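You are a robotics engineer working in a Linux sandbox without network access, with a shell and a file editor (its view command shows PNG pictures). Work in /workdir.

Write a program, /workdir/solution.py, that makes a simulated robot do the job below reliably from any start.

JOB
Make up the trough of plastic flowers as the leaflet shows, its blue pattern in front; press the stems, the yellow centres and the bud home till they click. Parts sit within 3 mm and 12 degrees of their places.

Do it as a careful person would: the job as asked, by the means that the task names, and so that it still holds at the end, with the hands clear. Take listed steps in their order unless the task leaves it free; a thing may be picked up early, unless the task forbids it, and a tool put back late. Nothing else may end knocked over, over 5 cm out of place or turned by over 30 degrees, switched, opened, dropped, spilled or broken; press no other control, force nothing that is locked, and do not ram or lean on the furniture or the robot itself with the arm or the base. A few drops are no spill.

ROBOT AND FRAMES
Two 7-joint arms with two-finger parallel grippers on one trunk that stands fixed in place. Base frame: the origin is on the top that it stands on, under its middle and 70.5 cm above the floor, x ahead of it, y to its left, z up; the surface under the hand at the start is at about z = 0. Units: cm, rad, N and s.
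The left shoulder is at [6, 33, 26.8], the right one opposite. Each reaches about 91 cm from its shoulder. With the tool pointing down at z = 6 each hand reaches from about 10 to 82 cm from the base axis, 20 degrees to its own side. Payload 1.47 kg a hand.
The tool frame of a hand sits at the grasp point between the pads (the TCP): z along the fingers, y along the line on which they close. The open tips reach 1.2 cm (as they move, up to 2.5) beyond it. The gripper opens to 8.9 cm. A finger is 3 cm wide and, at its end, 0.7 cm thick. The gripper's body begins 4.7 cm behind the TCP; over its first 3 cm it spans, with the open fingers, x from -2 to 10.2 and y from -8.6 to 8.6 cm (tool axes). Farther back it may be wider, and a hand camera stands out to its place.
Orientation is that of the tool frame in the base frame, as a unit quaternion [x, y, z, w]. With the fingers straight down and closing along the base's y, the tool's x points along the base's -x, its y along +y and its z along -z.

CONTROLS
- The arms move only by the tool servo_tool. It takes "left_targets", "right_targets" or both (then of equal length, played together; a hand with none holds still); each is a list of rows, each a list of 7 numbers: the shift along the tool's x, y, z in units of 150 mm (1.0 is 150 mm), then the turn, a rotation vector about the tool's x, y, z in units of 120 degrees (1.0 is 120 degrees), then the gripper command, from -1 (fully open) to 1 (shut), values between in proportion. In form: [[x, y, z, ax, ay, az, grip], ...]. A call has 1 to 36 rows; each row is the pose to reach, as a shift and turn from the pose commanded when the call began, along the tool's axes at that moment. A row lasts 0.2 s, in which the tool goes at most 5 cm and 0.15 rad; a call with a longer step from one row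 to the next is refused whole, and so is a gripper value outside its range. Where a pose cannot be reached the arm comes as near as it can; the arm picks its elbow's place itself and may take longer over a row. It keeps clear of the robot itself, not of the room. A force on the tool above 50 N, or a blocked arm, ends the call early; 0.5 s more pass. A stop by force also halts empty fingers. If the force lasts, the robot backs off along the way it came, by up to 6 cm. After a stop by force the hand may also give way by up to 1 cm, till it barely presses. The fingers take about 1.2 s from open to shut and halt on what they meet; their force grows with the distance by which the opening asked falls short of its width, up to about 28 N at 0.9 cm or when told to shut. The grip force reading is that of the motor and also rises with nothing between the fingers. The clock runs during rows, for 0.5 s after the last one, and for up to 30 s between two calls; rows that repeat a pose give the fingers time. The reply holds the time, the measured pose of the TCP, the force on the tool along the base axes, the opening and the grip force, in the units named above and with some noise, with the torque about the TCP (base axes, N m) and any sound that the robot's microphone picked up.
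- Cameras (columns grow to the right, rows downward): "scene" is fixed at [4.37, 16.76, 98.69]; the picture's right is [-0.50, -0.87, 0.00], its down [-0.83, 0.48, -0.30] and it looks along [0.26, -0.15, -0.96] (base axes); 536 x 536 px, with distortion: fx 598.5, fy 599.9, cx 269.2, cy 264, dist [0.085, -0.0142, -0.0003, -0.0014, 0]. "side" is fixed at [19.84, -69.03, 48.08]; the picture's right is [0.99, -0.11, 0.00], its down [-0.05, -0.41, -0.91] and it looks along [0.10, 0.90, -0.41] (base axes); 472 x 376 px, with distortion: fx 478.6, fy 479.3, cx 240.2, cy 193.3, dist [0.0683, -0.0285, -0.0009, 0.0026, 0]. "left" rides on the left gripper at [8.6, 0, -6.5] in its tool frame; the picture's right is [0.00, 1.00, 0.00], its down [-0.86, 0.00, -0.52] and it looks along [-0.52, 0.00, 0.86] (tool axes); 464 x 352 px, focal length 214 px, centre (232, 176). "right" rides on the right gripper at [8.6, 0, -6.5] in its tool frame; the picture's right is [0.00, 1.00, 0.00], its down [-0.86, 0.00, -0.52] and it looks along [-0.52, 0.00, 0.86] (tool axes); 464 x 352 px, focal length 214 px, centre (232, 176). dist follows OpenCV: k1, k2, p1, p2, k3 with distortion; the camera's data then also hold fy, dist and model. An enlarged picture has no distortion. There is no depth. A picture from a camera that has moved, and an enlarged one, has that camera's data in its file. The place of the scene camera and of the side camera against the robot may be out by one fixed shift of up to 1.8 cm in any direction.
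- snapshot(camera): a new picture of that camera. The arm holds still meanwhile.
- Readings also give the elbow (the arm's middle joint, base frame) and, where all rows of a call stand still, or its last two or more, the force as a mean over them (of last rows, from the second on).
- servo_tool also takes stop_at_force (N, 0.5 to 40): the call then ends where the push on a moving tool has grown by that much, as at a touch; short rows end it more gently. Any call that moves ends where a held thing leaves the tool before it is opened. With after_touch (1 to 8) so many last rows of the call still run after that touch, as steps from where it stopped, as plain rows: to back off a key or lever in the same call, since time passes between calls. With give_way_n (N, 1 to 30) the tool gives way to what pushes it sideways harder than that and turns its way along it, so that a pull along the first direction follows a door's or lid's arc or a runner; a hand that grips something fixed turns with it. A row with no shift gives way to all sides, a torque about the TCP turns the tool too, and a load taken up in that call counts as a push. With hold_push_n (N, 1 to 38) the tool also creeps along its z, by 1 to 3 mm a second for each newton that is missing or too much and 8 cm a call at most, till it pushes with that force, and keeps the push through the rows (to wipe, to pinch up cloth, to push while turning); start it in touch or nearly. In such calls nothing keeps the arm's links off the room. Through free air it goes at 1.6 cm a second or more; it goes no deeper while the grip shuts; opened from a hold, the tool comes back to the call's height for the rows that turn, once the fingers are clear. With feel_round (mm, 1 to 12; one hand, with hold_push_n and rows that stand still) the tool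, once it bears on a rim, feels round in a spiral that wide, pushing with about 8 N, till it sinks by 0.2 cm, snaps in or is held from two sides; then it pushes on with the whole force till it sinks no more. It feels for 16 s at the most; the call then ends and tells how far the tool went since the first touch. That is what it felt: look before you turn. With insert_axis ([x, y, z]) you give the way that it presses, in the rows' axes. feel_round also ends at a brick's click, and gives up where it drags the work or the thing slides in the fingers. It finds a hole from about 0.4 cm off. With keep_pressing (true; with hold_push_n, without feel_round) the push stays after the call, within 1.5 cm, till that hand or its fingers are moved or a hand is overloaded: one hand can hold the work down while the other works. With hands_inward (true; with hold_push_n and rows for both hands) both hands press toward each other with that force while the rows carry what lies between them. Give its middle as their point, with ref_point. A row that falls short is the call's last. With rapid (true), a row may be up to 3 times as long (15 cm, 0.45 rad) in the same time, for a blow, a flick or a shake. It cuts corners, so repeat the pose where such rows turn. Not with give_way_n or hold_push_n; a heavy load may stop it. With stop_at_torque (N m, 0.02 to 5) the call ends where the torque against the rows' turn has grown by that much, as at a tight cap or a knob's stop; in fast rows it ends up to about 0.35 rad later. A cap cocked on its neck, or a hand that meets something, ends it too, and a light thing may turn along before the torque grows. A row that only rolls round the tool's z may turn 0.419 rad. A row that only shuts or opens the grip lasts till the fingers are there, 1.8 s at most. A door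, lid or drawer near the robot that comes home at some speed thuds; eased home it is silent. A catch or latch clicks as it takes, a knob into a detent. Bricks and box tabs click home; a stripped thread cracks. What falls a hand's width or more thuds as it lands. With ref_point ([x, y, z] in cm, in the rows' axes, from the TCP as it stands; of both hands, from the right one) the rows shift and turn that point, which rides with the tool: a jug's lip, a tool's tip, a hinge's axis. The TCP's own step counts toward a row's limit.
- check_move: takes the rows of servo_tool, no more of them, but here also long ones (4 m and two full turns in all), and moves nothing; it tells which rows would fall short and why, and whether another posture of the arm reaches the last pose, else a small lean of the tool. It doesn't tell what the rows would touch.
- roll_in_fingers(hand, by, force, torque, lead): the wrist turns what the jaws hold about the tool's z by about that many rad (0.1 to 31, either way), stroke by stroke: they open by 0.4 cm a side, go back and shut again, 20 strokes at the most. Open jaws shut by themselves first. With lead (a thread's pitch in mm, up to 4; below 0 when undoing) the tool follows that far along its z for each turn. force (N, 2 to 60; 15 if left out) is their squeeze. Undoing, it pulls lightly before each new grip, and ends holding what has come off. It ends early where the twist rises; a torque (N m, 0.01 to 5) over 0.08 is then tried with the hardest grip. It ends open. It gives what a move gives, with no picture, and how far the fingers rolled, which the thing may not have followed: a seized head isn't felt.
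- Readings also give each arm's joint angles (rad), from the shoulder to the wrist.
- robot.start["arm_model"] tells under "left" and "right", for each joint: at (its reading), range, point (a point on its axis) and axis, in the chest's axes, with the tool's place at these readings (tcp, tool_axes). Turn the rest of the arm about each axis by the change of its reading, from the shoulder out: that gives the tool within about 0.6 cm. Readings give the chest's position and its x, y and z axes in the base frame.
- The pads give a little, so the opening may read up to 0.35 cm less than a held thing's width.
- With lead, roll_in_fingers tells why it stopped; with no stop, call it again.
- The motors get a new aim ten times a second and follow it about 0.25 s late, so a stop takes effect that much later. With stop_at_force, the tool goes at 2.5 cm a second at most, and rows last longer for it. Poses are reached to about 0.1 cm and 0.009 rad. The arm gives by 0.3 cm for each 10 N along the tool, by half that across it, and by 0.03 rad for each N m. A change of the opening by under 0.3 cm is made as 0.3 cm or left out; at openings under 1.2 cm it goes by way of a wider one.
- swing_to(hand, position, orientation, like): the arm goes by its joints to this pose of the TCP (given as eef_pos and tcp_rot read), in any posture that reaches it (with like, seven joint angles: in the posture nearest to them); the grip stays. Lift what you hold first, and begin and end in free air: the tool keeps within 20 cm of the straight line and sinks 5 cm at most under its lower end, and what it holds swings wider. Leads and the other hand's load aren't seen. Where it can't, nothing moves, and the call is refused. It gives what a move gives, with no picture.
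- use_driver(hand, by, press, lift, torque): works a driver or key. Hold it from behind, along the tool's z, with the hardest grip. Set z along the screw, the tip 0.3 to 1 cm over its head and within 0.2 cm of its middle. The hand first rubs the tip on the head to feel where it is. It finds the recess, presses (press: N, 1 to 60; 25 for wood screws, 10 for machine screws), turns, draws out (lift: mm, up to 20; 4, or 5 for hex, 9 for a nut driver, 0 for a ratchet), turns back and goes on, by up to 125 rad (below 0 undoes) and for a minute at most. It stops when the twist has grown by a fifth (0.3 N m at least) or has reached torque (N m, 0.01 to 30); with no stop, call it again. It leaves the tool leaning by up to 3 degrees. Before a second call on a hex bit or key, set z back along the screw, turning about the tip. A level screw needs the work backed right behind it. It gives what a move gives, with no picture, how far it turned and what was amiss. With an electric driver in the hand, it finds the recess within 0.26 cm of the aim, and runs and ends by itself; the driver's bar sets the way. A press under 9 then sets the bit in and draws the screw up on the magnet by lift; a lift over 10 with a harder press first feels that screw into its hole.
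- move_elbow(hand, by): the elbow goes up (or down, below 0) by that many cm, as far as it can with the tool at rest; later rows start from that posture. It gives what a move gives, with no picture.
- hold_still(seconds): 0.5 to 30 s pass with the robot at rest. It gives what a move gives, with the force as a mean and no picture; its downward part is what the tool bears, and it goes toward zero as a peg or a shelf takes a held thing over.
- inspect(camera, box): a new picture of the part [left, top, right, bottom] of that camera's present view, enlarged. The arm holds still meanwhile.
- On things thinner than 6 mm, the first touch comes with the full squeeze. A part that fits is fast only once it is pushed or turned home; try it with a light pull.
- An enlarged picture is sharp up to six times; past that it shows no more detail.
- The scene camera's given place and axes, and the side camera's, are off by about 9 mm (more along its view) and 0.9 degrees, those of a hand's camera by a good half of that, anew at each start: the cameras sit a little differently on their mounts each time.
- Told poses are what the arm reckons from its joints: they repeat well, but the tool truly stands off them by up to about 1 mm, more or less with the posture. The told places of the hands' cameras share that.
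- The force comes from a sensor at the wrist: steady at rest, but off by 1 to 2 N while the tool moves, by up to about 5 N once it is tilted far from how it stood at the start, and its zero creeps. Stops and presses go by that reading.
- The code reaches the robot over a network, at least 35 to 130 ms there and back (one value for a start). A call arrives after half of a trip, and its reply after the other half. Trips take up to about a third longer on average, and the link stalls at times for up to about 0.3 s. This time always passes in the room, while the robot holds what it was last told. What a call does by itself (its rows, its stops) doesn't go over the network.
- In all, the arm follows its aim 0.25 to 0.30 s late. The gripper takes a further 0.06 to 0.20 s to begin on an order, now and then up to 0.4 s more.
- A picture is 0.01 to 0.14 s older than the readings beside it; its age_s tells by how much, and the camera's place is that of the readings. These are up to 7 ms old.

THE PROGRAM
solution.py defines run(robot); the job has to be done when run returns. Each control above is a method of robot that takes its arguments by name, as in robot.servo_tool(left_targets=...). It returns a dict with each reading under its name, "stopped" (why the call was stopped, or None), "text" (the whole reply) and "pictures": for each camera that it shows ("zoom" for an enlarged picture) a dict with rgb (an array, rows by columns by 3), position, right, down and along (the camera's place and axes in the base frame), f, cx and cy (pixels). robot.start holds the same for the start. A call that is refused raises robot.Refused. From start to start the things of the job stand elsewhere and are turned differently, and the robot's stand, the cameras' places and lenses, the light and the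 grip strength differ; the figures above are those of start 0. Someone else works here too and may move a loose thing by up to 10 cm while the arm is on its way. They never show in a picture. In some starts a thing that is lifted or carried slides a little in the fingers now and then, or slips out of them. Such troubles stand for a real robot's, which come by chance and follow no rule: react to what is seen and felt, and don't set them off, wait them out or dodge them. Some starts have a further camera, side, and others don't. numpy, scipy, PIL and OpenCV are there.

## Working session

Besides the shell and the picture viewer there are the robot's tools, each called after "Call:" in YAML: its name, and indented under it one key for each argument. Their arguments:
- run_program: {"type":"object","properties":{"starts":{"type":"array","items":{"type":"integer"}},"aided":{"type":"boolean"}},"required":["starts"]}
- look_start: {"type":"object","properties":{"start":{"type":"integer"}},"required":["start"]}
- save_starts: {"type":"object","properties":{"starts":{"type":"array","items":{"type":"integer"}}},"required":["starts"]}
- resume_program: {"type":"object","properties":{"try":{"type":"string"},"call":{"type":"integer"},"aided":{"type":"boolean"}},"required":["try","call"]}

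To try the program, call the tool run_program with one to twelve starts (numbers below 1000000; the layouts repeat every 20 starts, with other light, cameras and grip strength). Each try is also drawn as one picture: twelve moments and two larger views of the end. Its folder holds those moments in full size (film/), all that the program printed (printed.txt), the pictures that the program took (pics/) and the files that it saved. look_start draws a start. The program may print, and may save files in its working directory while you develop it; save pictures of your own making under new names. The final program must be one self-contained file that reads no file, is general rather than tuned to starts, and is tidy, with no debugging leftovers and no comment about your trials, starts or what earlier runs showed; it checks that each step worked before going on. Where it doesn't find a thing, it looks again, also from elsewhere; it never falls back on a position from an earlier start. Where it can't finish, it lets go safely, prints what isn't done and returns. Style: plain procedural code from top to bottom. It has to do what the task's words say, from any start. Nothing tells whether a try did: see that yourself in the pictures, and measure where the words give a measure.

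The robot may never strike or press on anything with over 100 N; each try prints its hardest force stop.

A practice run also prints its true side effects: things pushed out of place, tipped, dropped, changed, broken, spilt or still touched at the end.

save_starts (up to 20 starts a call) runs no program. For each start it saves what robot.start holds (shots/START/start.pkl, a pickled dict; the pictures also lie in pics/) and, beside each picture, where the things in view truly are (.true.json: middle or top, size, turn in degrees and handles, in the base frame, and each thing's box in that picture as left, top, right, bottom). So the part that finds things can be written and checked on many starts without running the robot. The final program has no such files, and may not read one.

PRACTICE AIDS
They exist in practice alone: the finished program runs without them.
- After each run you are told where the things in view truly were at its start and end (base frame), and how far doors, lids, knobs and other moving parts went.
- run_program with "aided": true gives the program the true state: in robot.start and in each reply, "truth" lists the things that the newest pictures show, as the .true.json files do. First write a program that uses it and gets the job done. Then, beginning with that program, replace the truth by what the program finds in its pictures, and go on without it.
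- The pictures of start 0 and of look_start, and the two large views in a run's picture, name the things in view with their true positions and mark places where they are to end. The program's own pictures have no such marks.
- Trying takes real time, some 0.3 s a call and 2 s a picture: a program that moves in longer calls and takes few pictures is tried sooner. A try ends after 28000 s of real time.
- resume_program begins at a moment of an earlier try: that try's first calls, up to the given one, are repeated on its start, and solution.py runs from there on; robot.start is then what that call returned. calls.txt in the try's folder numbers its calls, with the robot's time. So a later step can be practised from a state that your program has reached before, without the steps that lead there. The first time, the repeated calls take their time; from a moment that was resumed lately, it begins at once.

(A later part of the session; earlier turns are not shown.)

```bash
cd /workdir; tail -n 30 /tmp/m12.txt; tail -n 30 /tmp/m13.txt; grep -h -E "TROUBLE|Trace|Error" /tmp/mock12/notes.txt /tmp/mock13/notes.txt | head -20
```

```text
   MOCK mount left [ 0.42 -0.22  0.21] [ 0.29 -0.01  0.14]
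   MOCK mount right [ 0.12 -0.67 -0.3 ] [0.51 0.25 0.27]
   MOCK 755 LIMIT left [33.03 10.21 26.28] [-1.1  -0.26  1.63  1.88  0.23  1.78  3.06]
   MOCK 1471 DROP bud 5.8 None
green bud: the bud is not in its place
MOCK start 12: 0 bad, robot time 1691, pics 219, calls 1084, cpu 274, trough [30.5 13.   0.8] -90
   MOCK mount left [ 0.21  0.25 -0.02] [-0.52  0.48 -0.06]
   MOCK mount right [-0.48  0.47  0.51] [0.44 0.09 0.42]
   MOCK slip small [18.26  0.6   0.54] 0
red small: the red small is not in the fingers
   MOCK 1708 DROP bud 4.3 None
green bud: the bud is not in its place
green bud: the bud has not clicked home
green bud: the bud has not clicked home
green bud: the left hand cannot get over the bench
MOCK start 13: 0 bad, robot time 2162, pics 254, calls 1333, cpu 358, trough [30.5 13.   0.8] -90
1485 TROUBLE the bud is not in its place
1165 TROUBLE the red small is not in the fingers
1722 TROUBLE the bud is not in its place
1864 TROUBLE the bud has not clicked home
1975 TROUBLE the bud has not clicked home
2024 TROUBLE the left hand cannot get over the bench
```

```bash
cd /workdir; grep -n -A22 "GRIP bud" /tmp/mock12/notes.txt | head -60; echo; grep -n -A60 "GRIP bud" /tmp/mock13/notes.txt | head -90; awk '$1>720 && $1<790' /tmp/mock12/notes.txt
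```

```text
186:1438 GRIP bud green left c2 lean 0 yaw 0 w1.96 gap 1.9599914643791503 F20.0 [0. 0. 0.] off [-0.  0. -0.] seat
187-1442 grasp-bud s0.98 [-0.01 -0.   18.21] d [-0.01  0.01  0.01] r [-0. -0. -0.] gap 1.9599914643791503
188-1456 holes-trough s0.36 [30.43 13.05  4.22] d [-0.1   0.02  0.02] r [ 0.  0. -0.] 
189-1456 grasp-bud s0.91 [-0.   -0.01 18.22] d [ 0.01 -0.    0.01] r [0. 0. 0.] gap 1.9599914643791503
190-1456 grasp-bud s0.90 [ 0.54 -0.02 18.2 ] d [ 0.55 -0.01 -0.01] r [0. 2. 1.] gap 1.9599914643791503
191-1464 grasp-bud s0.85 [-0.01 -0.   18.21] d [-0.01  0.   -0.01] r [-0. -0. -0.] gap 1.9599914643791503
192-1464 grasp-bud s1.00 [-0.75  0.04 20.25] d [-0.75  0.05  2.03] r [-0. -3. -0.] gap 1.9599914643791503
193-1464 ring [ 0.02  0.   -0.  ]
194-1471 thread (0, 0) left -0.00 entry 2.50 lean 3 yaw 299 off [-0.  0.] [0. 0. 0.]
195-1484 touch -1.01 [0. 0. 0.]
196-1485 TROUBLE the bud is not in its place
197-1571 trough [30.53 13.04  0.8 ] -90.00000000000001 23.138057708740234 [30.45 13.05  0.8 ]
198-1571 found [('bud', 'green', array([33.25,  8.49, 10.07]), 0)] []
199-1585 examine-bud s0.91 [33.18  8.44 10.12] d [-0.07 -0.05  0.05] r [ 0.  0. -9.] T0
200:1597 GRIP bud green left c10 lean -15 yaw 6 w1.96 gap 1.9416449100060285 F20.0 [0. 0. 0.] off [ 0.   -0.01 -0.  ] seat
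201-1605 grasp-bud s0.95 [ 3.04  0.02 18.45] d [0.01 0.02 0.08] r [-0. -0. -1.] gap 1.9416449100060285
202-1622 holes-trough s0.29 [30.41 13.05  4.22] d [-0.04  0.    0.02] r [ 0.  0. -0.] 
203-1622 grasp-bud s0.96 [ 3.15  0.01 18.41] d [ 0.12 -0.01 -0.04] r [0. 0. 0.] gap 1.9416449100060285
204-1630 grasp-bud s0.86 [ 3.03  0.01 18.46] d [-0.12  0.    0.05] r [ 0. -0.  0.] gap 1.9416449100060285
205-1630 grasp-bud s0.90 [ 1.08 -0.   19.25] d [-2.07 -0.01  0.84] r [ 0. -8.  2.] gap 1.9416449100060285
206-1630 ring [ 0.04 -0.   -0.  ]
207-1638 thread (0, 0) left 0.10 entry 2.50 lean -15 yaw 300 off [-0.  0.] [0.   0.   1.32]
208-1649 touch 0.14 [0.   0.   3.43]
209-1653 ['heard: snap']
210-1653 push 5 True [ 0.    0.   19.81] [ 0.    0.   -0.14]
211-1691 END swings 53

197:1679 GRIP bud green right c1 lean 0 yaw 300 w1.96 gap 1.9500948939013836 F20.0 [0. 0. 0.] off [-0.01 -0.    0.  ] seat
198-1682 grasp-bud s0.93 [ 0.01  0.   18.2 ] d [-0.01  0.   -0.  ] r [-0. -0. -0.] gap 1.9500948939013836
199-1692 holes-trough s0.22 [30.54 13.04  4.22] d [0.04 0.04 0.02] r [0. 0. 0.] 
200-1692 grasp-bud s0.87 [ 0.03  0.01 18.21] d [0.01 0.01 0.  ] r [-0.  0. -0.] gap 1.9500948939013836
201-1692 grasp-bud s0.87 [ 0.25  0.02 18.27] d [0.24 0.02 0.07] r [-0.  1.  1.] gap 1.9500948939013836
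202-1700 grasp-bud s0.88 [ 0.    0.01 18.21] d [-0.02 -0.    0.01] r [ 0. -0.  0.] gap 1.9500948939013836
203-1700 grasp-bud s1.00 [-0.19 -0.   18.82] d [-0.22 -0.01  0.62] r [ 0. -1.  1.] gap 1.9500948939013836
204-1700 ring [ 0.   -0.02  0.  ]
205-1708 thread (0, 0) left -0.00 entry 2.50 lean 1 yaw 301 off [ 0.01 -0.01] [0. 0. 0.]
206-1720 touch -1.01 [0. 0. 0.]
207-1722 TROUBLE the bud is not in its place
208-1781 trough [30.5  12.97  0.8 ] -90.00000000000001 22.97592544555664 [30.54 13.02  0.8 ]
209-1781 found [('bud', 'green', array([33.02,  8.79, 10.06]), 0)] []
210-1797 examine-bud s0.93 [32.98  8.84 10.06] d [-0.04  0.05  0.01] r [ 0.  0. -1.] T0
211:1808 GRIP bud green left c13 lean -30 yaw 14 w1.96 gap 1.952032851663216 F20.0 [0. 0. 0.] off [ 0. -0.  0.] seat
212-1809 ['heard: snap']
213-1809 grasp-bud s0.88 [ 7.26  0.01 16.58] d [ 0.19  0.03 -0.1 ] r [-0.  1. -0.] gap 1.952032851663216
214-1809 grasp-bud s0.95 [ 6.31 -0.02 17.17] d [-0.76  0.    0.49] r [-2. -3. -4.] gap 1.952032851663216
215-1824 holes-trough s0.46 [30.49 13.02  4.21] d [-0.05  0.    0.01] r [ 0.  0. -0.] 
216-1824 grasp-bud s0.95 [ 7.33  0.01 16.55] d [ 1.02  0.03 -0.63] r [0. 4. 1.] gap 1.952032851663216
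217-1832 grasp-bud s0.97 [ 7.21  0.   16.62] d [-0.12 -0.01  0.07] r [-0. -0. -0.] gap 1.952032851663216
218-1832 ring [0.02 0.   0.  ]
219-1840 thread (0, 0) left -0.01 entry 2.50 lean -30 yaw 341 off [ 0.01 -0.  ] [0. 0. 0.]
220-1853 touch 0.0 [0.   0.   3.48]
221-1861 push 11 False [ 0.    0.   43.52] [0. 0. 0.]
222-1864 TROUBLE the bud has not clicked home
223-1952 trough [30.5  12.97  0.8 ] -90.00000000000001 21.152297973632812 [30.51 13.02  0.8 ]
224-1952 found [] []
225-1965 touch 0.0 [0.  0.  3.5]
226-1973 push 11 False [ 0.    0.   43.54] [0. 0. 0.]
227-1975 TROUBLE the bud has not clicked home
228-2024 TROUBLE the left hand cannot get over the bench
229-2097 trough [30.5  12.97  0.8 ] -90.00000000000001 20.136516571044922 [30.51 13.02  0.8 ]
230-2097 found [] []
231-2118 touch 0.0 [0.  0.  3.5]
232-2125 push 11 False [ 0.    0.   43.54] [0. 0. 0.]
233-2162 END swings 87
736 pin-long s0.99 [30.54 13.02 22.32] d [ 0.01 -0.    0.02] r [-0. -0.  0.] 
737 grasp-leaf s1.00 [-1.27 -0.    2.92] d [ 0. -0. -0.] r [ 0. -0. -0.] gap 1.5799969800728144
750 thread (0, 0) left 0.00 entry 13.19 lean 30 yaw 150 off [0.   0.01] [0. 0. 0.]
761 examine-leaf s1.00 [30.58 13.04  9.42] d [ 0.04  0.01 -0.01] r [ 0. -0. -0.] T0
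761 SEAT leaf 1 [ 0.03  0.03 -0.01] T0 spin -0 False
789 examine-calyx s1.04 [37.19 27.4   1.41] d [-0.06 -0.05 -0.01] r [ 0. -0.  0.] T0
```

```bash
cd /workdir; cat src/40_see.py; ls /tmp/mock12/n_14[4-6]*grasp*
```

```text
# ---------------------------------------------------------------- seeing

LENS = frame([8.63, 0, -6.52]) @ turned('y', -31.15) @ turned('z', 90)
# Each colour is a stretch of (log red/green, log green/blue), from pale to deep.
HUES = [('green', (-0.17, 0.20), (-0.80, 1.00)), ('green', (-0.30, 0.27), (-1.00, 0.78)),
        ('red', (0.55, 0.04), (1.50, -0.03)), ('pink', (0.27, -0.15), (1.30, -0.70)),
        ('orange', (0.33, 0.62), (0.85, 1.20)), ('yellow', (0.09, 0.72), (0.13, 1.60)),
        ('wood', (0.09, 0.20), (0.15, 0.42)), ('grey', (0.02, 0.00), (-0.08, 0.03)),
        ('room', (-0.20, 0.05), (-0.70, 0.22)), ('room', (-0.25, -0.08), (-1.40, -0.30))]
COLOURS = ('green', 'red', 'pink', 'orange', 'yellow')
WOOD = np.array([0.13, 0.28])
SHARP = 0.15
NEAR = (0.35, 0.3, 0.2, 0.12, 0.08)   # how far a fit searches, round by round, from a good guess


def chroma(rgb):
    logs = np.log(rgb + 10.)
    return logs[..., :2] - logs[..., 1:]


def colour_cast(rgb):
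    """How far the board's colour in this picture lies from its usual one."""
    values = chroma(rgb[::3, ::3].astype(np.float32))[rgb[::3, ::3].max(2) > 50]
    middle = WOOD
    for _ in range(10):
        near = values[np.linalg.norm(values - middle, axis=1) < 0.13]
        if len(near) < 300:
            return np.zeros(2)
        middle = near.mean(0)
    return middle - WOOD


def likeness(view, colour):
    """For each pixel, from 0 to 1, how surely it has this colour."""
    if colour not in view['maps']:
        smooth = view['smooth']
        light = smooth.mean(2)
        usual = np.percentile(light[::4, ::4], 70)
        if colour == 'dark':
            lead = (0.58 * usual - light) / (0.05 * usual + 1)
        else:
            glare = np.clip((smooth[..., :2].min(2, keepdims=True) - 220) / 26, 0, 1)
            values = (chroma(smooth) - view['cast'].astype(np.float32)) * (1 + glare * np.float32([0, 1.8]))
            own, other = np.full((2, *light.shape), 9, np.float32)
            for name, pale, deep in HUES:
                x, y = values[..., 0] - pale[0], values[..., 1] - pale[1]
                dx, dy = deep[0] - pale[0], deep[1] - pale[1]
                share = np.clip((x * dx + y * dy) / (dx * dx + dy * dy), 0, 1)
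                nearest = own if name == colour else other
                np.minimum(nearest, np.hypot(x - share * dx, y - share * dy), out=nearest)
            lead = np.minimum((other - own) / 0.035, (smooth.max(2) - 14) / 3)
            if colour == 'yellow':
                lead = np.where(glare[..., 0] > 0, np.maximum(lead, 0), lead)
        view['maps'][colour] = (0.5 + 0.5 * np.tanh(lead / 2)).astype(np.float32)
    return view['maps'][colour]


def as_view(picture, hand=None):
    told = frame(picture['position'], np.array([picture['right'], picture['down'], picture['along']]).T)
    if hand:
        axes = Rotation.from_matrix([tool(hand)[:3, :3], (told @ inv(LENS))[:3, :3]]).mean().as_matrix()
        told = frame(tool(hand)[:3, 3], axes) @ LENS
    return dict(hand=hand, told=told, f=picture['f'], centre=np.array([picture['cx'], picture['cy']]) - 0.5,
                size=np.array(picture['rgb'].shape[1::-1]), maps={}, dist=picture.get('dist', (0, 0)),
                smooth=cv2.GaussianBlur(picture['rgb'].astype(np.float32), (0, 0), 0.9),
                cast=ARMS[hand]['cast'] if hand else colour_cast(picture['rgb']),
                gap=opening(hand) if hand else None)


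def view_from(hand, pose):
    """The whole view that the hand's camera would have with the tool at this pose."""
    return dict(ARMS[hand]['view'], told=pose @ LENS, gap=opening(hand))


def look(hand, points=None, margin=1.0):
    """A new view from the hand's camera, enlarged to these points and a margin round them."""
    if not NOW['settled']:
        order('hold_still', seconds=0.5)
    if points is None:
        return as_view(order('snapshot', camera=hand)['pictures'][hand], hand)
    whole = view_from(hand, tool(hand))
    spots, depth = pixels(whole, points)
    rim = (margin * whole['f'] / depth)[:, None]
    low, high = np.clip((spots - rim).min(0), 0, whole['size']), np.clip((spots + rim).max(0), 0, whole['size'])
    half = whole['size'] * np.clip(((high - low) / whole['size']).max(), 1 / 6, 0.99) / 2
    middle = np.clip((low + high) / 2, half, whole['size'] - half)
    box = np.round(np.r_[middle - half, middle + half]).astype(int).tolist()
    return as_view(order('inspect', camera=hand, box=box)['pictures']['zoom'], hand)


def eye(view):
    """The camera's true pose, from the told one and its measured seat on the hand."""
    return view['told'] @ ARMS[view['hand']]['mount'] if view['hand'] else view['told']


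def tool_in(view):
    return view['told'] @ inv(LENS)


def in_tool(view):
    """The same view with the tool frame as its world, for what rides with the hand."""
    return dict(view, told=LENS)


def pixels(view, points):
    """Where points fall in a view, and their depth."""
    seen = carry(inv(eye(view)), points)
    depth = np.maximum(seen[..., 2], 0.5)
    flat = seen[..., :2] / depth[..., None]
    square = np.minimum((flat ** 2).sum(-1, keepdims=True), 2)
    return flat * (1 + view['dist'][0] * square + view['dist'][1] * square ** 2) * view['f'] + view['centre'], depth


def within(view, spots, border=0):
    return ((spots > border) & (spots < view['size'] - 1 - border)).all(-1)


def sample(image, spots):
    return cv2.remap(image, np.clip(spots, -9, 9999).astype(np.float32), None, cv2.INTER_LINEAR)


def silhouette(view, form, pose, scale=1.0):
    spots = (pixels(view, carry(pose, form['points']))[0] + 0.5) * scale - 0.5
    mask = np.zeros((view['size'][::-1] * scale).astype(int), np.uint8)
    for corners in np.round(np.clip(spots, -2e4, 2e4) * 8).astype(np.int32)[form['faces']]:
        cv2.fillConvexPoly(mask, corners, 1, shift=3)
    return mask


def outline(view, form, pose, count=200):
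    """Points of a shape that lie on its outline in a view, and the outward directions there."""
    spots = pixels(view, carry(pose, form['points']))[0]
    a, b, c = spots[form['faces']].transpose(1, 0, 2)
    facing = (b - a)[:, 0] * (c - a)[:, 1] > (b - a)[:, 1] * (c - a)[:, 0]
    one, two = form['beside'].T
    edges = form['edges'][(facing[one] != facing[two]) | (one == two)]
    lines = spots[edges[:, 1]] - spots[edges[:, 0]]
    ends = np.r_[0, np.cumsum(np.minimum(np.linalg.norm(lines, axis=1), 3000))]
    marks = np.arange(0.5, ends[-1], 2.5)
    k = np.searchsorted(ends, marks) - 1
    share = ((marks - ends[k]) / (ends[k + 1] - ends[k]))[:, None]
    points = form['points'][edges[k, 0]] * (1 - share) + form['points'][edges[k, 1]] * share
    spots, across = pixels(view, carry(pose, points))[0], unit(lines[k] @ [[0, 1], [-1, 0]])
    keep = np.flatnonzero(within(view, spots, 7))
    mask = silhouette(view, form, pose)
    left, right = (mask[tuple(np.round(spots[keep] + s * across[keep]).astype(int).T[::-1])].astype(int) for s in (-2, 2))
    across[keep] *= (left - right)[:, None]
    keep = keep[left != right]
    keep = keep[np.linspace(0, len(keep) - 1, min(count, len(keep))).astype(int)]
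    return points[keep], across[keep]


def finger_zones(gap):
    tip, y = tip_reach(gap), gap / 2
    zones = [(frame([0, 0, -12]), (3, 5.3, 7.7))]
    for side in (1, -1):
        zones += [(frame([0, side * (y + 0.35), tip - 2.05]), (1.56, 0.41, 2.11)),
                  (frame([0, side * (y + 1.0), tip - 2.4]), (0.81, 0.36, 1.76)),
                  (frame([0, side * (y + 2.2), tip - 7]), (2.15, 2.1, 3.15))]
    return zones


def in_sight(view, points, others=(), zones=(), fingers=True):
    """Which points the camera sees past its own fingers, the points of other things and zones."""
    spots, depth = pixels(view, points)
    free = within(view, spots, 1)
    if 'blind' in view:
        free[free] = view['blind'][tuple(spots[free].round().astype(int).T[::-1])] == 0
    if fingers and view['hand']:
        zones = [*zones, *((tool_in(view) @ pose, half) for pose, half in finger_zones(view['gap']))]
    for pose, half in zones:
        origin = carry(inv(pose), eye(view)[:3, 3])
        rays = carry(inv(pose), points) - origin + 1e-9
        a, b = (-np.array(half) - origin) / rays, (half - origin) / rays
        enter, leave = np.minimum(a, b).max(-1), np.maximum(a, b).min(-1)
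        free &= ~((enter < leave) & (enter < 1) & (leave > 0))
    if len(others) and free.any():
        cell = 0.15 * view['f'] / np.median(depth[free])
        near, theirs = pixels(view, others)
        shown = within(view, near, -cell)
        nearest = np.full((view['size'] / cell).astype(int) + 4, 999, np.float32)
        np.minimum.at(nearest, tuple((near[shown] / cell + 1).astype(int).T), theirs[shown])
        nearest = cv2.erode(nearest, np.ones((3, 3)))
        free[free] = nearest[tuple((spots[free] / cell + 1).astype(int).T)] > depth[free] - 0.2
    return free


def blind_to(view, things):
    """The same view without the places where these things are, be they in front or behind."""
    blind = np.zeros(view['size'][::-1], np.uint8)
    for thing in things:
        form = SHAPES[thing['kind']]
        spot, depth = pixels(view, carry(thing['pose'], form['middle']))
        if depth > 3 and within(view, spot, -2 * form['radius'] * view['f'] / depth):
            width = 2 * int(0.22 * view['f'] / depth + 1.5) + 1
            blind |= cv2.dilate(silhouette(view, form, thing['pose']), np.ones((width, width)))
    return dict(view, blind=blind)


def find_edges(view, colour, spots, across, reach, any_edge):
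    """How far out from each spot the colour ends, in pixels, and whether it plainly does.

    With any_edge, a sharp change of shade counts too, though for less.
    """
    steps = np.arange(-reach - 5, reach + 6)
    line = spots[:, None] + steps[:, None] * across[:, None]
    aside = across[:, None] @ [[0, 1], [-1, 0]]
    shade = sum(sample(view['smooth'], line + s * aside) for s in (-1, 0, 1)) / 3
    slope = np.linalg.norm(np.gradient(np.sqrt(shade + 20), axis=1), axis=2)
    alike = ndimage.uniform_filter1d(sample(likeness(view, colour), line), 3, axis=1)
    drop = alike[:, 1:-9] - alike[:, 9:-1]
    if colour == 'green':
        vivid = ndimage.uniform_filter1d(np.linalg.norm(chroma(shade), axis=2), 3, axis=1)
        drop = np.maximum(drop, alike[:, 1:-9] * (vivid[:, 1:-9] - vivid[:, 9:-1]))
    drop = np.maximum(drop, 0.35 * any_edge * (slope[:, 5:-5] > SHARP))
    peak = (slope[:, 5:-5] >= slope[:, 4:-6]) & (slope[:, 5:-5] >= slope[:, 6:-4])
    score = peak * np.sqrt(slope[:, 5:-5]) * (drop > 0.3) * drop * within(view, line[:, 5:-5], 5) / (1 + (steps[5:-5] / reach) ** 2)
    rows, best = np.arange(len(spots)), score.argmax(1)
    before, at, after = (slope[rows, best + 5 + s] for s in (-1, 0, 1))
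    return best - reach + np.clip((after - before) / (2 * (2 * at - before - after) + 1e-6), -0.5, 0.5), score.max(1) > 0


def fit(form, colour, pose, views, others=(), doubt=(1, 1, 1, 20, 20, 20), reaches=(0.7, 0.5, 0.3, 0.2, 0.12, 0.08),
        fingers=True, pivot=None, stretch=1e-4, any_edge=False):
    """Move a shape till its outline lies on the edges of its colour in all the views.

    doubt is how far off the given pose may be along and about the axes of the pivot, a frame on the shape,
    and stretch how far off its size may be. Returns the pose and the share of the visible outline that was found.
    """
    pivot = frame(form['middle']) if pivot is None else pivot
    start, change, drift = pose @ pivot, np.zeros(7), np.zeros((len(views), 2))
    prior = 1 / np.r_[doubt[:3], np.radians(doubt[3:]), stretch, [0.025] * drift.size] ** 2

    def placed(by):
        return nudged(start, by[:6]) @ np.diag([*[1 + by[6]] * 3, 1]) @ inv(pivot)

    found = 0.
    for reach in reaches:
        rows, gaps, weights, good, total = [], [], [], 0, 0
        now, varied = placed(change), [placed(change + step) for step in np.eye(7) * 1e-4]
        for k, view in enumerate(views):
            points, across = outline(view, form, now)
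            free = in_sight(view, carry(now, points), others, fingers=fingers)
            points, across = points[free], across[free]
            if len(points) < 8:
                continue
            spots, depth = pixels(view, carry(now, points))
            size = depth / view['f']
            gap, plain = find_edges(view, colour, spots + drift[k] / size[:, None], across, int(np.clip(reach / size.mean(), 2, 70)), any_edge)
            row = np.zeros((len(points), len(prior)))
            for j, other in enumerate(varied):
                row[:, j] = ((pixels(view, carry(other, points))[0] - spots) * across).sum(1) * size / 1e-4
            row[:, 7 + 2 * k:9 + 2 * k] = across
            rows.append(row[plain])
            gaps.append((gap * size)[plain])
            weights.append(np.full(plain.sum(), 40 / max(len(points), 60) / (0.012 + 0.2 * size.mean()) ** 2))
            good += (plain & (abs(gap) * size < 0.04 + size)).sum()
            total += len(points)
        if not total or sum(map(len, gaps)) < 8:
            return pose, 0.
        rows, gaps, weights = np.vstack(rows), np.concatenate(gaps), np.concatenate(weights)
        step, state = np.zeros(len(prior)), np.r_[change, drift.ravel()]
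        for width in reach * np.array([0.6, 0.4, 0.25, 0.2]):
            trust = weights / (1 + ((gaps - rows @ step) / width) ** 2) ** 2
            step = np.linalg.solve(rows.T * trust @ rows + np.diag(prior), rows.T * trust @ gaps - prior * state)
        change, drift, found = change + step[:7], drift + step[7:].reshape(-1, 2), good / total
    return nudged(start, change[:6]) @ inv(pivot), found
/tmp/mock12/n_1441.6_grasp-bud_0.jpg
/tmp/mock12/n_1456.1_grasp-bud_0.jpg
/tmp/mock12/n_1463.6_grasp-bud_0.jpg
```

```bash
cd /workdir; grep -h -E "grasp-(bud)" runs/030_start*/notes.txt | cut -c1-110 | head -50; python - <<'E'
import cv2,numpy as np,glob
f=sorted(glob.glob('/tmp/mock12/n_14[4-6]*grasp*'))+sorted(glob.glob('/workdir/runs/030_start6[0238]/n_*grasp-bud*'))[:9]
ims=[cv2.resize(cv2.imread(x),(400,304)) for x in f]
while len(ims)%4: ims.append(ims[0]*0)
cv2.imwrite('dev/v.png',np.vstack([np.hstack(ims[i:i+4]) for i in range(0,len(ims),4)]))
E
```

```text
2070 grasp-bud s0.81 [-0.01 -0.06 18.14] d [ 0.02 -0.04 -0.03] r [ 0.  0. -0.] gap 1.92
2070 grasp-bud s0.81 [-0.   -0.07 18.13] d [ 0.04 -0.04 -0.04] r [0. 0. 4.] gap 1.92
2089 grasp-bud s0.71 [ 0.24 -0.03 18.15] d [0.25 0.03 0.01] r [-0.  1.  1.] gap 1.92
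2089 grasp-bud s0.67 [ 0.26 -0.03 18.11] d [ 0.27  0.03 -0.03] r [-0.  1. -3.] gap 1.92
2809 grasp-bud s0.86 [ 0.13 -0.01 18.25] d [0.06 0.01 0.01] r [-0.  0.  0.] gap 1.92
2809 grasp-bud s0.88 [ 0.1  -0.02 18.37] d [ 0.03 -0.    0.13] r [0. 0. 2.] gap 1.92
2826 grasp-bud s0.67 [ 0.85 -0.   18.23] d [ 0.72  0.01 -0.02] r [ 0.  2. -0.] gap 1.92
2826 grasp-bud s0.74 [-0.96 -0.15 18.53] d [-1.09 -0.14  0.28] r [ 1. -3. -3.] gap 1.92
2907 grasp-bud s0.64 [-0.51  0.23 18.38] d [ 0.45  0.38 -0.15] r [-1.  2.  1.] gap 1.92
2907 grasp-bud s0.62 [-0.57  0.24 18.46] d [ 0.39  0.39 -0.07] r [-2.  2.  7.] gap 1.92
2158 grasp-bud s0.79 [ 0.09 -0.   18.07] d [ 0.02  0.01 -0.11] r [-0.  0. -0.] gap 1.92
2158 grasp-bud s0.80 [ 0.08 -0.   18.1 ] d [-0.    0.01 -0.08] r [-0.  0. -8.] gap 1.92
2177 grasp-bud s0.70 [ 0.11  0.05 18.09] d [0.02 0.05 0.02] r [-0.  0.  2.] gap 1.92
2177 grasp-bud s0.70 [ 0.07  0.03 18.05] d [-0.02  0.03 -0.02] r [-0. -0.  5.] gap 1.92
2131 grasp-bud s0.79 [ 0.12 -0.01 18.2 ] d [ 0.06  0.06 -0.02] r [-0.  0.  1.] gap 1.9
2131 grasp-bud s0.80 [ 0.09 -0.01 18.25] d [0.04 0.05 0.04] r [-0.  0.  5.] gap 1.9
2150 grasp-bud s0.72 [ 0.58  0.   18.18] d [ 0.47  0.02 -0.02] r [-0.  2. -1.] gap 1.9
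2150 grasp-bud s0.75 [ 0.65  0.   18.24] d [0.53 0.01 0.04] r [-0.  2. -0.] gap 1.9
2322 grasp-bud s0.79 [-0.59  0.33 18.17] d [-1.17  0.33 -0.01] r [-1. -4. -2.] gap 1.9
2322 grasp-bud s0.72 [-0.7   0.35 18.22] d [-1.28  0.35  0.04] r [-1. -4. -6.] gap 1.9
2500 grasp-bud s0.71 [-1.29  0.78 18.06] d [-0.7   0.45 -0.11] r [-2. -2.  2.] gap 1.9
2500 grasp-bud s0.74 [-1.38  0.78 18.02] d [-0.79  0.45 -0.15] r [-2. -3.  0.] gap 1.9
2693 grasp-bud s0.73 [-3.01  1.54 17.82] d [-1.72  0.76 -0.23] r [-2. -6. -2.] gap 1.9
2693 grasp-bud s0.79 [-3.16  1.51 17.7 ] d [-1.87  0.73 -0.36] r [  0.  -8. -22.] gap 1.9
3201 grasp-bud s0.78 [-0.05 -0.02 18.13] d [ 0.01  0.04 -0.04] r [-0.  0.  1.] gap 1.92
3201 grasp-bud s0.77 [-0.04 -0.02 18.11] d [ 0.02  0.04 -0.06] r [-0.  0.  1.] gap 1.92
3218 grasp-bud s0.78 [-0.06 -0.02 18.12] d [-0.01 -0.   -0.01] r [ 0. -0. -0.] gap 1.92
3218 grasp-bud s0.79 [-0.07 -0.02 18.21] d [-0.02 -0.    0.08] r [0. 0. 2.] gap 1.92
2449 grasp-bud s0.80 [ 0.05  0.04 18.21] d [ 0.07 -0.08 -0.02] r [ 0.  0. -0.] gap 1.94
2449 grasp-bud s0.80 [ 0.02  0.05 18.28] d [ 0.04 -0.07  0.05] r [ 0.  0. -1.] gap 1.94
2471 grasp-bud s0.75 [ 0.12  0.08 18.21] d [ 0.08  0.04 -0.  ] r [-0.  0.  0.] gap 1.94
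2471 grasp-bud s0.75 [-0.59  0.01 18.29] d [-0.63 -0.03  0.08] r [ 0. -2.  2.] gap 1.94
2322 grasp-bud s0.78 [ 0.02  0.1  18.16] d [-0.01  0.01 -0.04] r [-0. -0. -0.] gap 1.93
2322 grasp-bud s0.79 [-0.01  0.11 18.27] d [-0.04  0.02  0.07] r [-0.  0.  3.] gap 1.93
2339 grasp-bud s0.82 [-0.02  0.09 18.19] d [-0.04 -0.02  0.02] r [ 0. -0. -1.] gap 1.93
2339 grasp-bud s0.83 [-0.06  0.09 18.36] d [-0.08 -0.01  0.19] r [0. 0. 7.] gap 1.93
2249 grasp-bud s0.87 [ 0.09  0.02 18.14] d [ 0.12  0.04 -0.03] r [-0.  0. -1.] gap 1.93
2249 grasp-bud s0.89 [ 0.05  0.02 18.33] d [0.08 0.03 0.16] r [-0.  1. -2.] gap 1.93
2266 grasp-bud s0.78 [ 0.37  0.1  18.2 ] d [0.27 0.08 0.06] r [-0.  1.  1.] gap 1.93
2266 grasp-bud s0.77 [ 0.45  0.09 18.28] d [0.36 0.07 0.14] r [-0.  1.  3.] gap 1.93
2348 grasp-bud s0.72 [-1.41  1.28 18.02] d [-1.77  1.19 -0.17] r [-4. -6. -7.] gap 1.93
2348 grasp-bud s0.75 [-2.1   1.25 17.84] d [-2.46  1.15 -0.36] r [ -2. -10. -31.] gap 1.93
2540 grasp-bud s0.74 [-3.59  1.99 17.56] d [-2.18  0.71 -0.47] r [-3. -7.  2.] gap 1.93
2540 grasp-bud s0.44 [ 4.12  1.49 16.83] d [ 5.53  0.21 -1.19] r [ 2. 21. 27.] gap 1.93
2137 grasp-bud s0.81 [ 0.09 -0.02 18.23] d [ 0.02 -0.01 -0.  ] r [ 0.  0. -1.] gap 1.91
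2137 grasp-bud s0.79 [ 0.1  -0.02 18.22] d [ 0.04 -0.01 -0.01] r [ 0.  0. -2.] gap 1.91
2154 grasp-bud s0.67 [-1.14 -1.02 18.07] d [-1.22 -0.99 -0.16] r [ 3. -4.  6.] gap 1.91
2154 grasp-bud s0.62 [-3.34 -1.   17.9 ] d [-3.42 -0.98 -0.33] r [  1. -12.  23.] gap 1.91
2747 grasp-bud s0.87 [ 0.03  0.14 18.22] d [0.08 0.03 0.  ] r [-0.  0. -1.] gap 1.92
2747 grasp-bud s0.88 [-0.02  0.13 18.39] d [0.04 0.02 0.17] r [-0.  1. -4.] gap 1.92
```

View /workdir/dev/v.png

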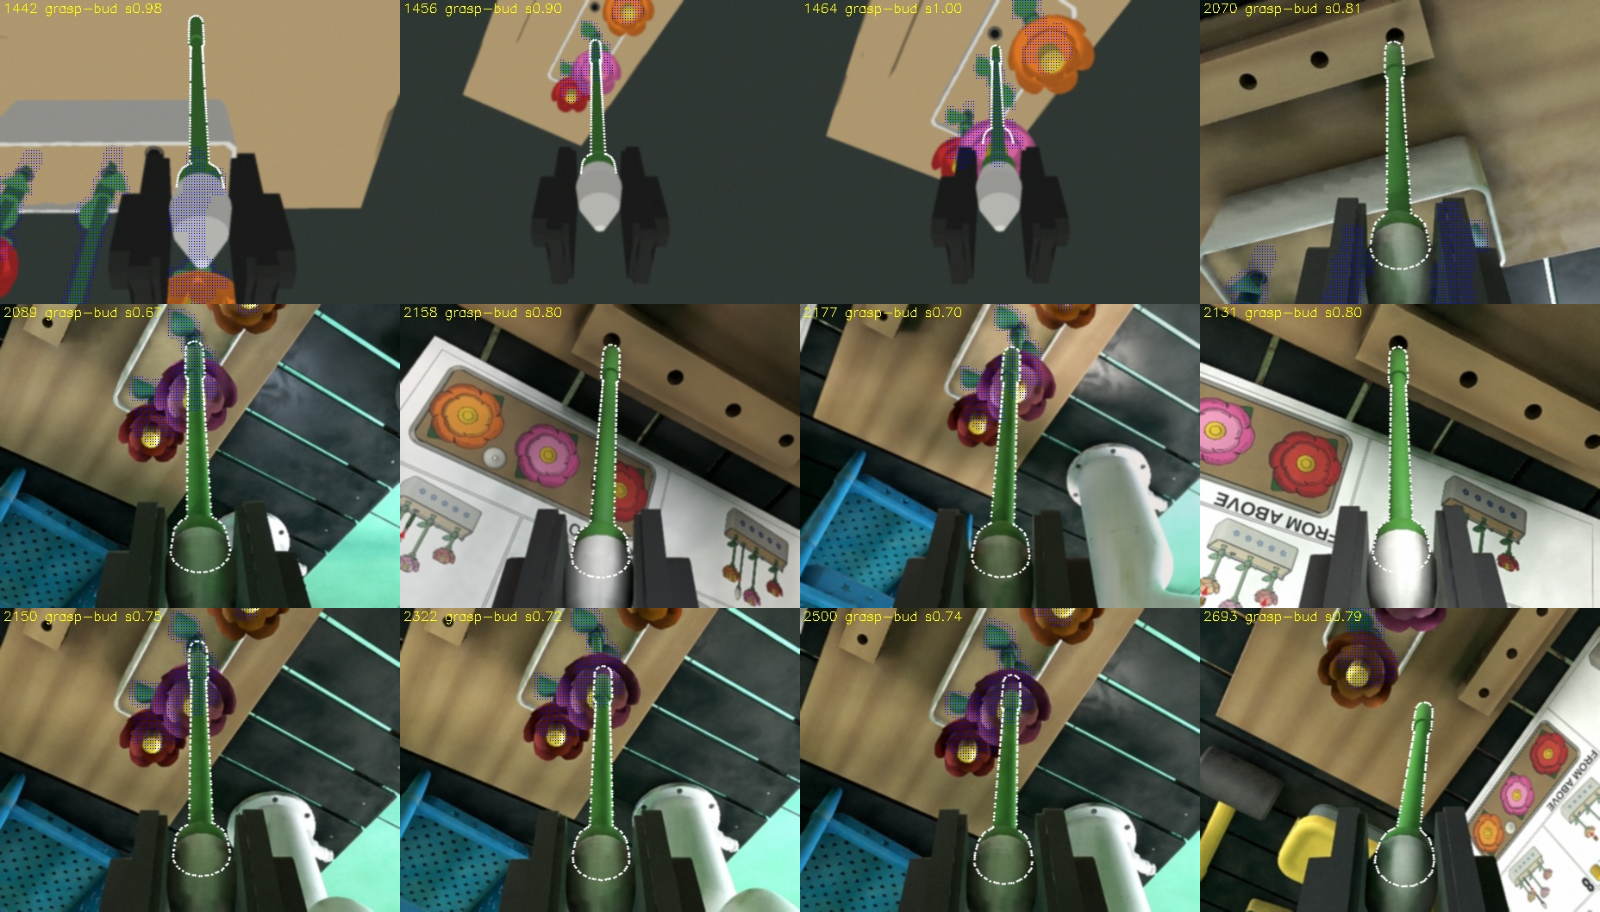

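```bash
cd /workdir; cat dev/lib.py dev/ed.py dev/why.py dev/why2.py dev/tr.py; cat dev/r12.py
```

```text
import sys,os,pickle,json,time
os.chdir('/workdir')
def load_src(*names):
    for n in names: exec(compile(open(f'src/{n}.py').read(),n,'exec'),globals())
import glob
load_src(*[os.path.basename(f)[:-3] for f in sorted(glob.glob('src/*.py'))])
np.set_printoptions(suppress=True,linewidth=200,precision=3)
CAL={'left':([-0.137,0.599,-0.192],[-0.289,0.195,-0.317]),'right':([-0.548,0.447,0.88],[-0.203,-0.086,-0.054])}
def setup(n=0):
    st=pickle.load(open(f'shots/{n}/start.pkl','rb'));NOW['read']=st;read_arms(st)
    for h in HANDS:
        ARMS[h]['cast']=colour_cast(st['pictures'][h]['rgb'])
        if n==0: ARMS[h]['mount']=frame(LENS[:3,:3].T@CAL[h][0],Rotation.from_rotvec(np.radians(CAL[h][1])).as_matrix())
    return st
def V(d):
    if 'rgb' not in d: d['rgb']=cv2.imdecode(d['jpg'],1)
    NOW['read']=d['read'];return as_view(d,d['hand'])
def draw(view,form,pose,colour=None,others=(),k=1.0,gam=0.8,text=''):
    im=(255*(np.clip(view['smooth'][:,:,::-1],0,255)/255)**gam).astype(np.uint8);im=cv2.resize(im,None,fx=k,fy=k,interpolation=cv2.INTER_CUBIC)
    pts=carry(pose,outline(view,form,pose,600)[0])
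    if len(pts):
        fr=in_sight(view,pts,others)
        for u,f in zip(pixels(view,pts)[0],fr): cv2.circle(im,tuple(np.round(((u+.5)*k-.5)*8).astype(int).tolist()),4,(255,255,255) if f else (255,0,0),-1,cv2.LINE_AA,3)
    cv2.putText(im,text,(3,14),0,0.5,(0,255,255),1)
    return im
def sheet(ims,cols,out='dev/v.png'):
    H=max(i.shape[0] for i in ims);W=max(i.shape[1] for i in ims)
    ims=[np.pad(i,((0,H-i.shape[0]),(0,W-i.shape[1]),(0,0))) for i in ims]
    while len(ims)%cols: ims.append(ims[0]*0)
    cv2.imwrite(out,np.vstack([np.hstack(ims[j:j+cols]) for j in range(0,len(ims),cols)]))
def ps(p): return f"{p[:3,3]} tilt {tilt(p):.1f} hd {heading(p):.1f}"
def truth(n):
    d={}
    for f in glob.glob(f'shots/{n}/pics/*.true.json'):
        for t in json.load(open(f))['things']: d[(t['name'],tuple(t['centre']))]=t
    return list(d.values())
def true_bench(n):
    t=[t for t in truth(n) if t['name']=='long green stem'][0]['centre'];return np.array([t[0]-13.5,t[1]+2.5])
def setup(n=0):
    st=pickle.load(open(f'shots/{n}/start.pkl','rb'));NOW['read']=st;read_arms(st);NOW['bench']=frame([*true_bench(n),0])
    for h in HANDS:
        ARMS[h]['cast']=colour_cast(st['pictures'][h]['rgb']);ARMS[h]['view']=as_view(st['pictures'][h],h)
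        if n==0: ARMS[h]['mount']=frame(LENS[:3,:3].T@MIX[h][0],Rotation.from_rotvec(np.radians(MIX[h][1])).as_matrix())
    return st
MIX={'left':([-0.094,0.567,-0.048],[-0.402,0.253,-0.485]),'right':([-0.517,0.302,0.951],[-0.248,0.145,0.015])}
def survey_log(n):
    setup(n%20);L=pickle.load(open(sorted(glob.glob(f'runs/01[789]_start{n}/log.pkl'))[-1],'rb'))
    for h in HANDS: ARMS[h]['mount'],ARMS[h]['cast']=L[-1][h]
    vs=[V(d) for d in L[:-1]];NOW['unknown']=[]
    return vs,[vs[k] for k in(1,4,6,8,12,15,17,19)]
DEBUG=1
def replay(run):
    """log of a run: returns (pictures, end); call at(entry) to restore the things"""
    d=run if '/' in str(run) else os.path.dirname(sorted(glob.glob(f'runs/*_start{run}/log.pkl'))[-1])
    n=int(d.split('start')[-1]);setup(n%20);L=pickle.load(open(d+'/log.pkl','rb'));E=L[-1]
    for h in HANDS: ARMS[h]['mount'],ARMS[h]['cast']=E['arms'][h]
    NOW.update(bench=E['bench'],unknown=[],clicks=0,whim=0.,chance=np.random.default_rng(0))
    NOW['shunned']=Counter();choose_parking()
    return L[:-1],E
def surroundings0(hand):
    import copy
    return surroundings(hand,[])
def at(L,e,count):
    THINGS[:]=[dict(t) for t in e['things']]
    for h in HANDS:
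        ARMS[h]['load']=None
        if e['load'][h]: ARMS[h]['load']=next(t for t in THINGS if t['kind']==e['load'][h]['kind'] and np.allclose(t['pose'],e['load'][h]['pose']))
    return [V(d) for d in L[e['n']-count:e['n']]]
def note(*a): pass
def calls(E,t0,t1): return [c for c in E['calls'] if t0<=c[2]['time']<=t1]
def things_at(E,t):
    e=([v for v in E['views'] if v['time']<=t] or E['views'][:1])[-1]
    THINGS[:]=[dict(x) for x in e['things']]
    for h in HANDS: ARMS[h]['load']=None
def tru(L,t,name=''):
    d=[d for d in L if d['read']['time']<=t and d.get('truth')][-1]
    return d['read']['time'],[(x['name'],x['centre'],x['yaw'],x['tilt']) for x in d['truth'] if name in x['name']]
def sub(p,*pairs):
    p='/workdir/'+p;s=open(p).read()
    for a,b in zip(pairs[::2],pairs[1::2]):
        assert s.count(a)==1,(p,a,s.count(a));s=s.replace(a,b)
    open(p,'w').write(s)
def cut(p,a,b,new):
    p='/workdir/'+p;s=open(p).read();i=s.index(a);j=s.index(b,i+1) if b else len(s);open(p,'w').write(s[:i]+new+s[j:])
exec(open('/workdir/dev/lib.py').read())
src=open('dev/mock.py').read();src=src[src.index("st=pickle.load"):src.index("def tris")].replace('ground(','ground0(')
lean=lambda P:round(np.degrees(np.arctan2(P[2,0],-P[2,2])));yaw=lambda P:round(np.degrees(np.arctan2(P[0,1],-P[1,1])))%360
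def world(n,upto=0):
    global W,B,TR
    N=n;setup(N);G=dict(globals(),N=n,rng=np.random.default_rng(N));exec(src,G);W,B,TR=G['W'],G['B'],G['TR'];THINGS[:]=W
    NOW.update(unknown=[],whim=0,shunned=Counter(),chance=np.random.default_rng(0));NOW['read']=dict(NOW['read'])
    if N==15: TR['pose']=B@frame([0,0,.8])@turned('z',-90)
    choose_parking()
    for hand in HANDS: NOW['read'][hand+'_joint angles']=ARMS[hand]['park']
    for kind,colour,hole in LEAFLET[:upto]:
        t=[t for t in THINGS if (t['kind'],t['colour'])==(kind,colour) and 'hole' not in t][0];t.update(pose=seat(kind,hole)[0],hole=hole)
def near(x,y): return min(W,key=lambda t:np.linalg.norm(middle_of(t)[:2]-B[:2,3]-[x,y]))
def why(t,pose=None,drop=None,mx=14):
    A={h:surroundings(h,all_but(t),parked=True) for h in HANDS};res={}
    for h in holds(t['kind']):
        for c,P in stances(h,t['pose'] if pose is None else pose,A['left'],drop):
            k=(lean(P),yaw(P))
            if k not in res or res[k][0]>c+h['cost']: res[k]=(c+h['cost'],h,P)
    out={}
    for k in sorted(res):
        c,h,P=res[k];s=''
        for hd in HANDS:
            n=len(postures(hd,P));b=best_postures(hd,[shifted(P,6*UP),P],A[hd])[1]
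            s+=f'{hd[0]}{b[0]:.0f}' if len(b) else hd[0].upper() if n else ''
        out.setdefault(k[0],[]).append(f"{k[1]}:{c:.0f}{s}{'' if approach(h,P,A['left']) is not None else '!'}")
    for k,v in out.items(): print('  lean',k,' '.join(v[:8]))
exec(open('/workdir/dev/why.py').read())
def blame(hand,q,ar):
    P=arm_points(hand,q)[0];out=[]
    for k,(inward,half) in enumerate(ar['zones']):
        g=np.linalg.norm(np.maximum(abs(carry(inward,P))-half,0),axis=1)-ARM_BALLS[:,3];out.append((g.min(),f'z{k}/L{ARM_LINK[g.argmin()]}'))
    R=ar['robot'];g=cdist(P,R[:,:3])-R[:,3]-ARM_BALLS[:,3,None];g[ARM_LINK<4,ar['others']:]=99;i,j=np.unravel_index(g.argmin(),g.shape);out.append((g.min(),('col' if j>=ar['others'] else 'other')+f'/L{ARM_LINK[i]}'))
    g=ar['sketch'].query(P)[0]-ARM_BALLS[:,3];out.append((g.min(),f'things/L{ARM_LINK[g.argmin()]}'))
    r=arm_room(hand,q,ar)[0];m=min(out)
    return m[1] if m[0]<r+0.05 else 'self'
def explain(t,roughs=(False,True)):
    print('--',t['kind'],t['colour'],middle_of(t),'T',round(tilt(t['pose'])),'axis',t['pose'][:3,2],'bench',NOW['bench'][:2,3])
    A={h:surroundings(h,all_but(t),parked=True) for h in HANDS};around=dict(A['left'],robot=A['left']['robot'][A['left']['others']:])
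    for rough in roughs:
        S={}
        for h in holds(t['kind'],rough):
            for c,P in taking_stances(h,t['pose'],around): S.setdefault(roughly('x',P),(h,P))
        print(' rough',rough,len(S),'stances')
        for hand in HANDS:
            C=Counter();best=[]
            for h,P in S.values():
                Q=postures(hand,P,120)
                if not len(Q): C['no ik']+=1;continue
                Q=Q[agility(hand,Q)>STIFF]
                if not len(Q): C['stiff']+=1;continue
                r=arm_room(hand,Q,A[hand])
                if r.max()<.5: b=blame(hand,Q[r.argmax()],A[hand]);C[b]+=1;best.append((round(r.max(),1),b,lean(P),yaw(P)));continue
                cs=best_postures(hand,[shifted(P,5*UP),P],A[hand])[1]
                if not len(cs): C['no glide']+=1;continue
                w=way_out(P,hand_balls(round(h['width']+LET_GO,1)),load_balls(h,h['grasp']),A[hand],True)
                if not w: C['no way out']+=1;continue
                if not len(best_postures(hand,[*w[::-1],P],A[hand])[0]): C['no glide out']+=1;continue
                C['OK']+=1;best.append((9,round(cs[0]),lean(P),yaw(P)))
            print('  ',hand,dict(C),[tuple(float(x) if not isinstance(x,str) else x for x in b) for b in sorted(best,key=lambda b:-b[0])[:5]])
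def from_log(n,t,kind,run='030'):
    L,E=replay(f'runs/{run}_start{n}');THINGS[:]=[dict(x) for x in E['things']] if t is None else [];NOW['read']=dict(NOW['read'])
    if t is not None: things_at(E,t)
    for hand in HANDS: NOW['read'][hand+'_joint angles']=ARMS[hand]['park']
    return [x for x in loose_parts() if x['kind']==kind]
import sys,glob,re
# tr.py run [before] : troubles with context
for d in sorted(glob.glob(f'/workdir/runs/{sys.argv[1]}_start*')):
    L=open(d+'/notes.txt').read().split('\n');n=int(sys.argv[2]) if len(sys.argv)>2 else 0
    print('==',d[-3:],L[-2][:60]);last=None
    for k,l in enumerate(L):
        if re.search('TROUBLE|REFUSED|TEXT|CHECK|thud|Error|crack',l):
            t=l.split(' ',1)[-1][:40]
            if t!=last:
                for m in L[max(k-n,0):k]: print('      ',m[:150])
                print(l[:200])
            last=t
from lib import *
import re
for n in sys.argv[1:]:
    L,E=replay(f'runs/030_start{n}')
    notes=open(f'runs/030_start{n}/notes.txt').read().split('\n')
    ev=E['views']
    print('==',n)
    for l in notes:
        m=re.match(r'(\d+) thread (\(.*?\)) left (\S+) entry 2.50',l)
        if not m: continue
        t=float(m[1])
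        c=[c for c in E['calls'] if c[2]['time']<=t+0.5][-1][2]
        e=[v for v in ev if v['time']<=t][-1]
        h=[h for h in HANDS if e['load'][h]][0];ld=e['load'][h]
        if ld['kind']!='bud' and m[2]!='(0, 0)': continue
        g=[v for v in ev if v['time']==e['time']]
        grasp=g[0]['pose']
        NOW['read']=c
        THINGS[:]=[dict(x) for x in e['things']]
        hole=carry(the_trough()['pose'],HOLES[RODS.index(ld['kind'])])
        foot=(tool(h)@grasp)[:3,3]
        tt=[x for x in tru(L,t,'trough')[1]][0]
        th=carry(frame([*tt[1][:2],0.8])@turned('z',tt[2]),HOLES[RODS.index(ld['kind'])])
        print(t,ld['kind'],h,m[2],m[3],'foot-hole',(foot-hole)[:2].round(2),'hole-true',(hole-th).round(2),'tilt',round(tilt(tool(h)@grasp),1))
```

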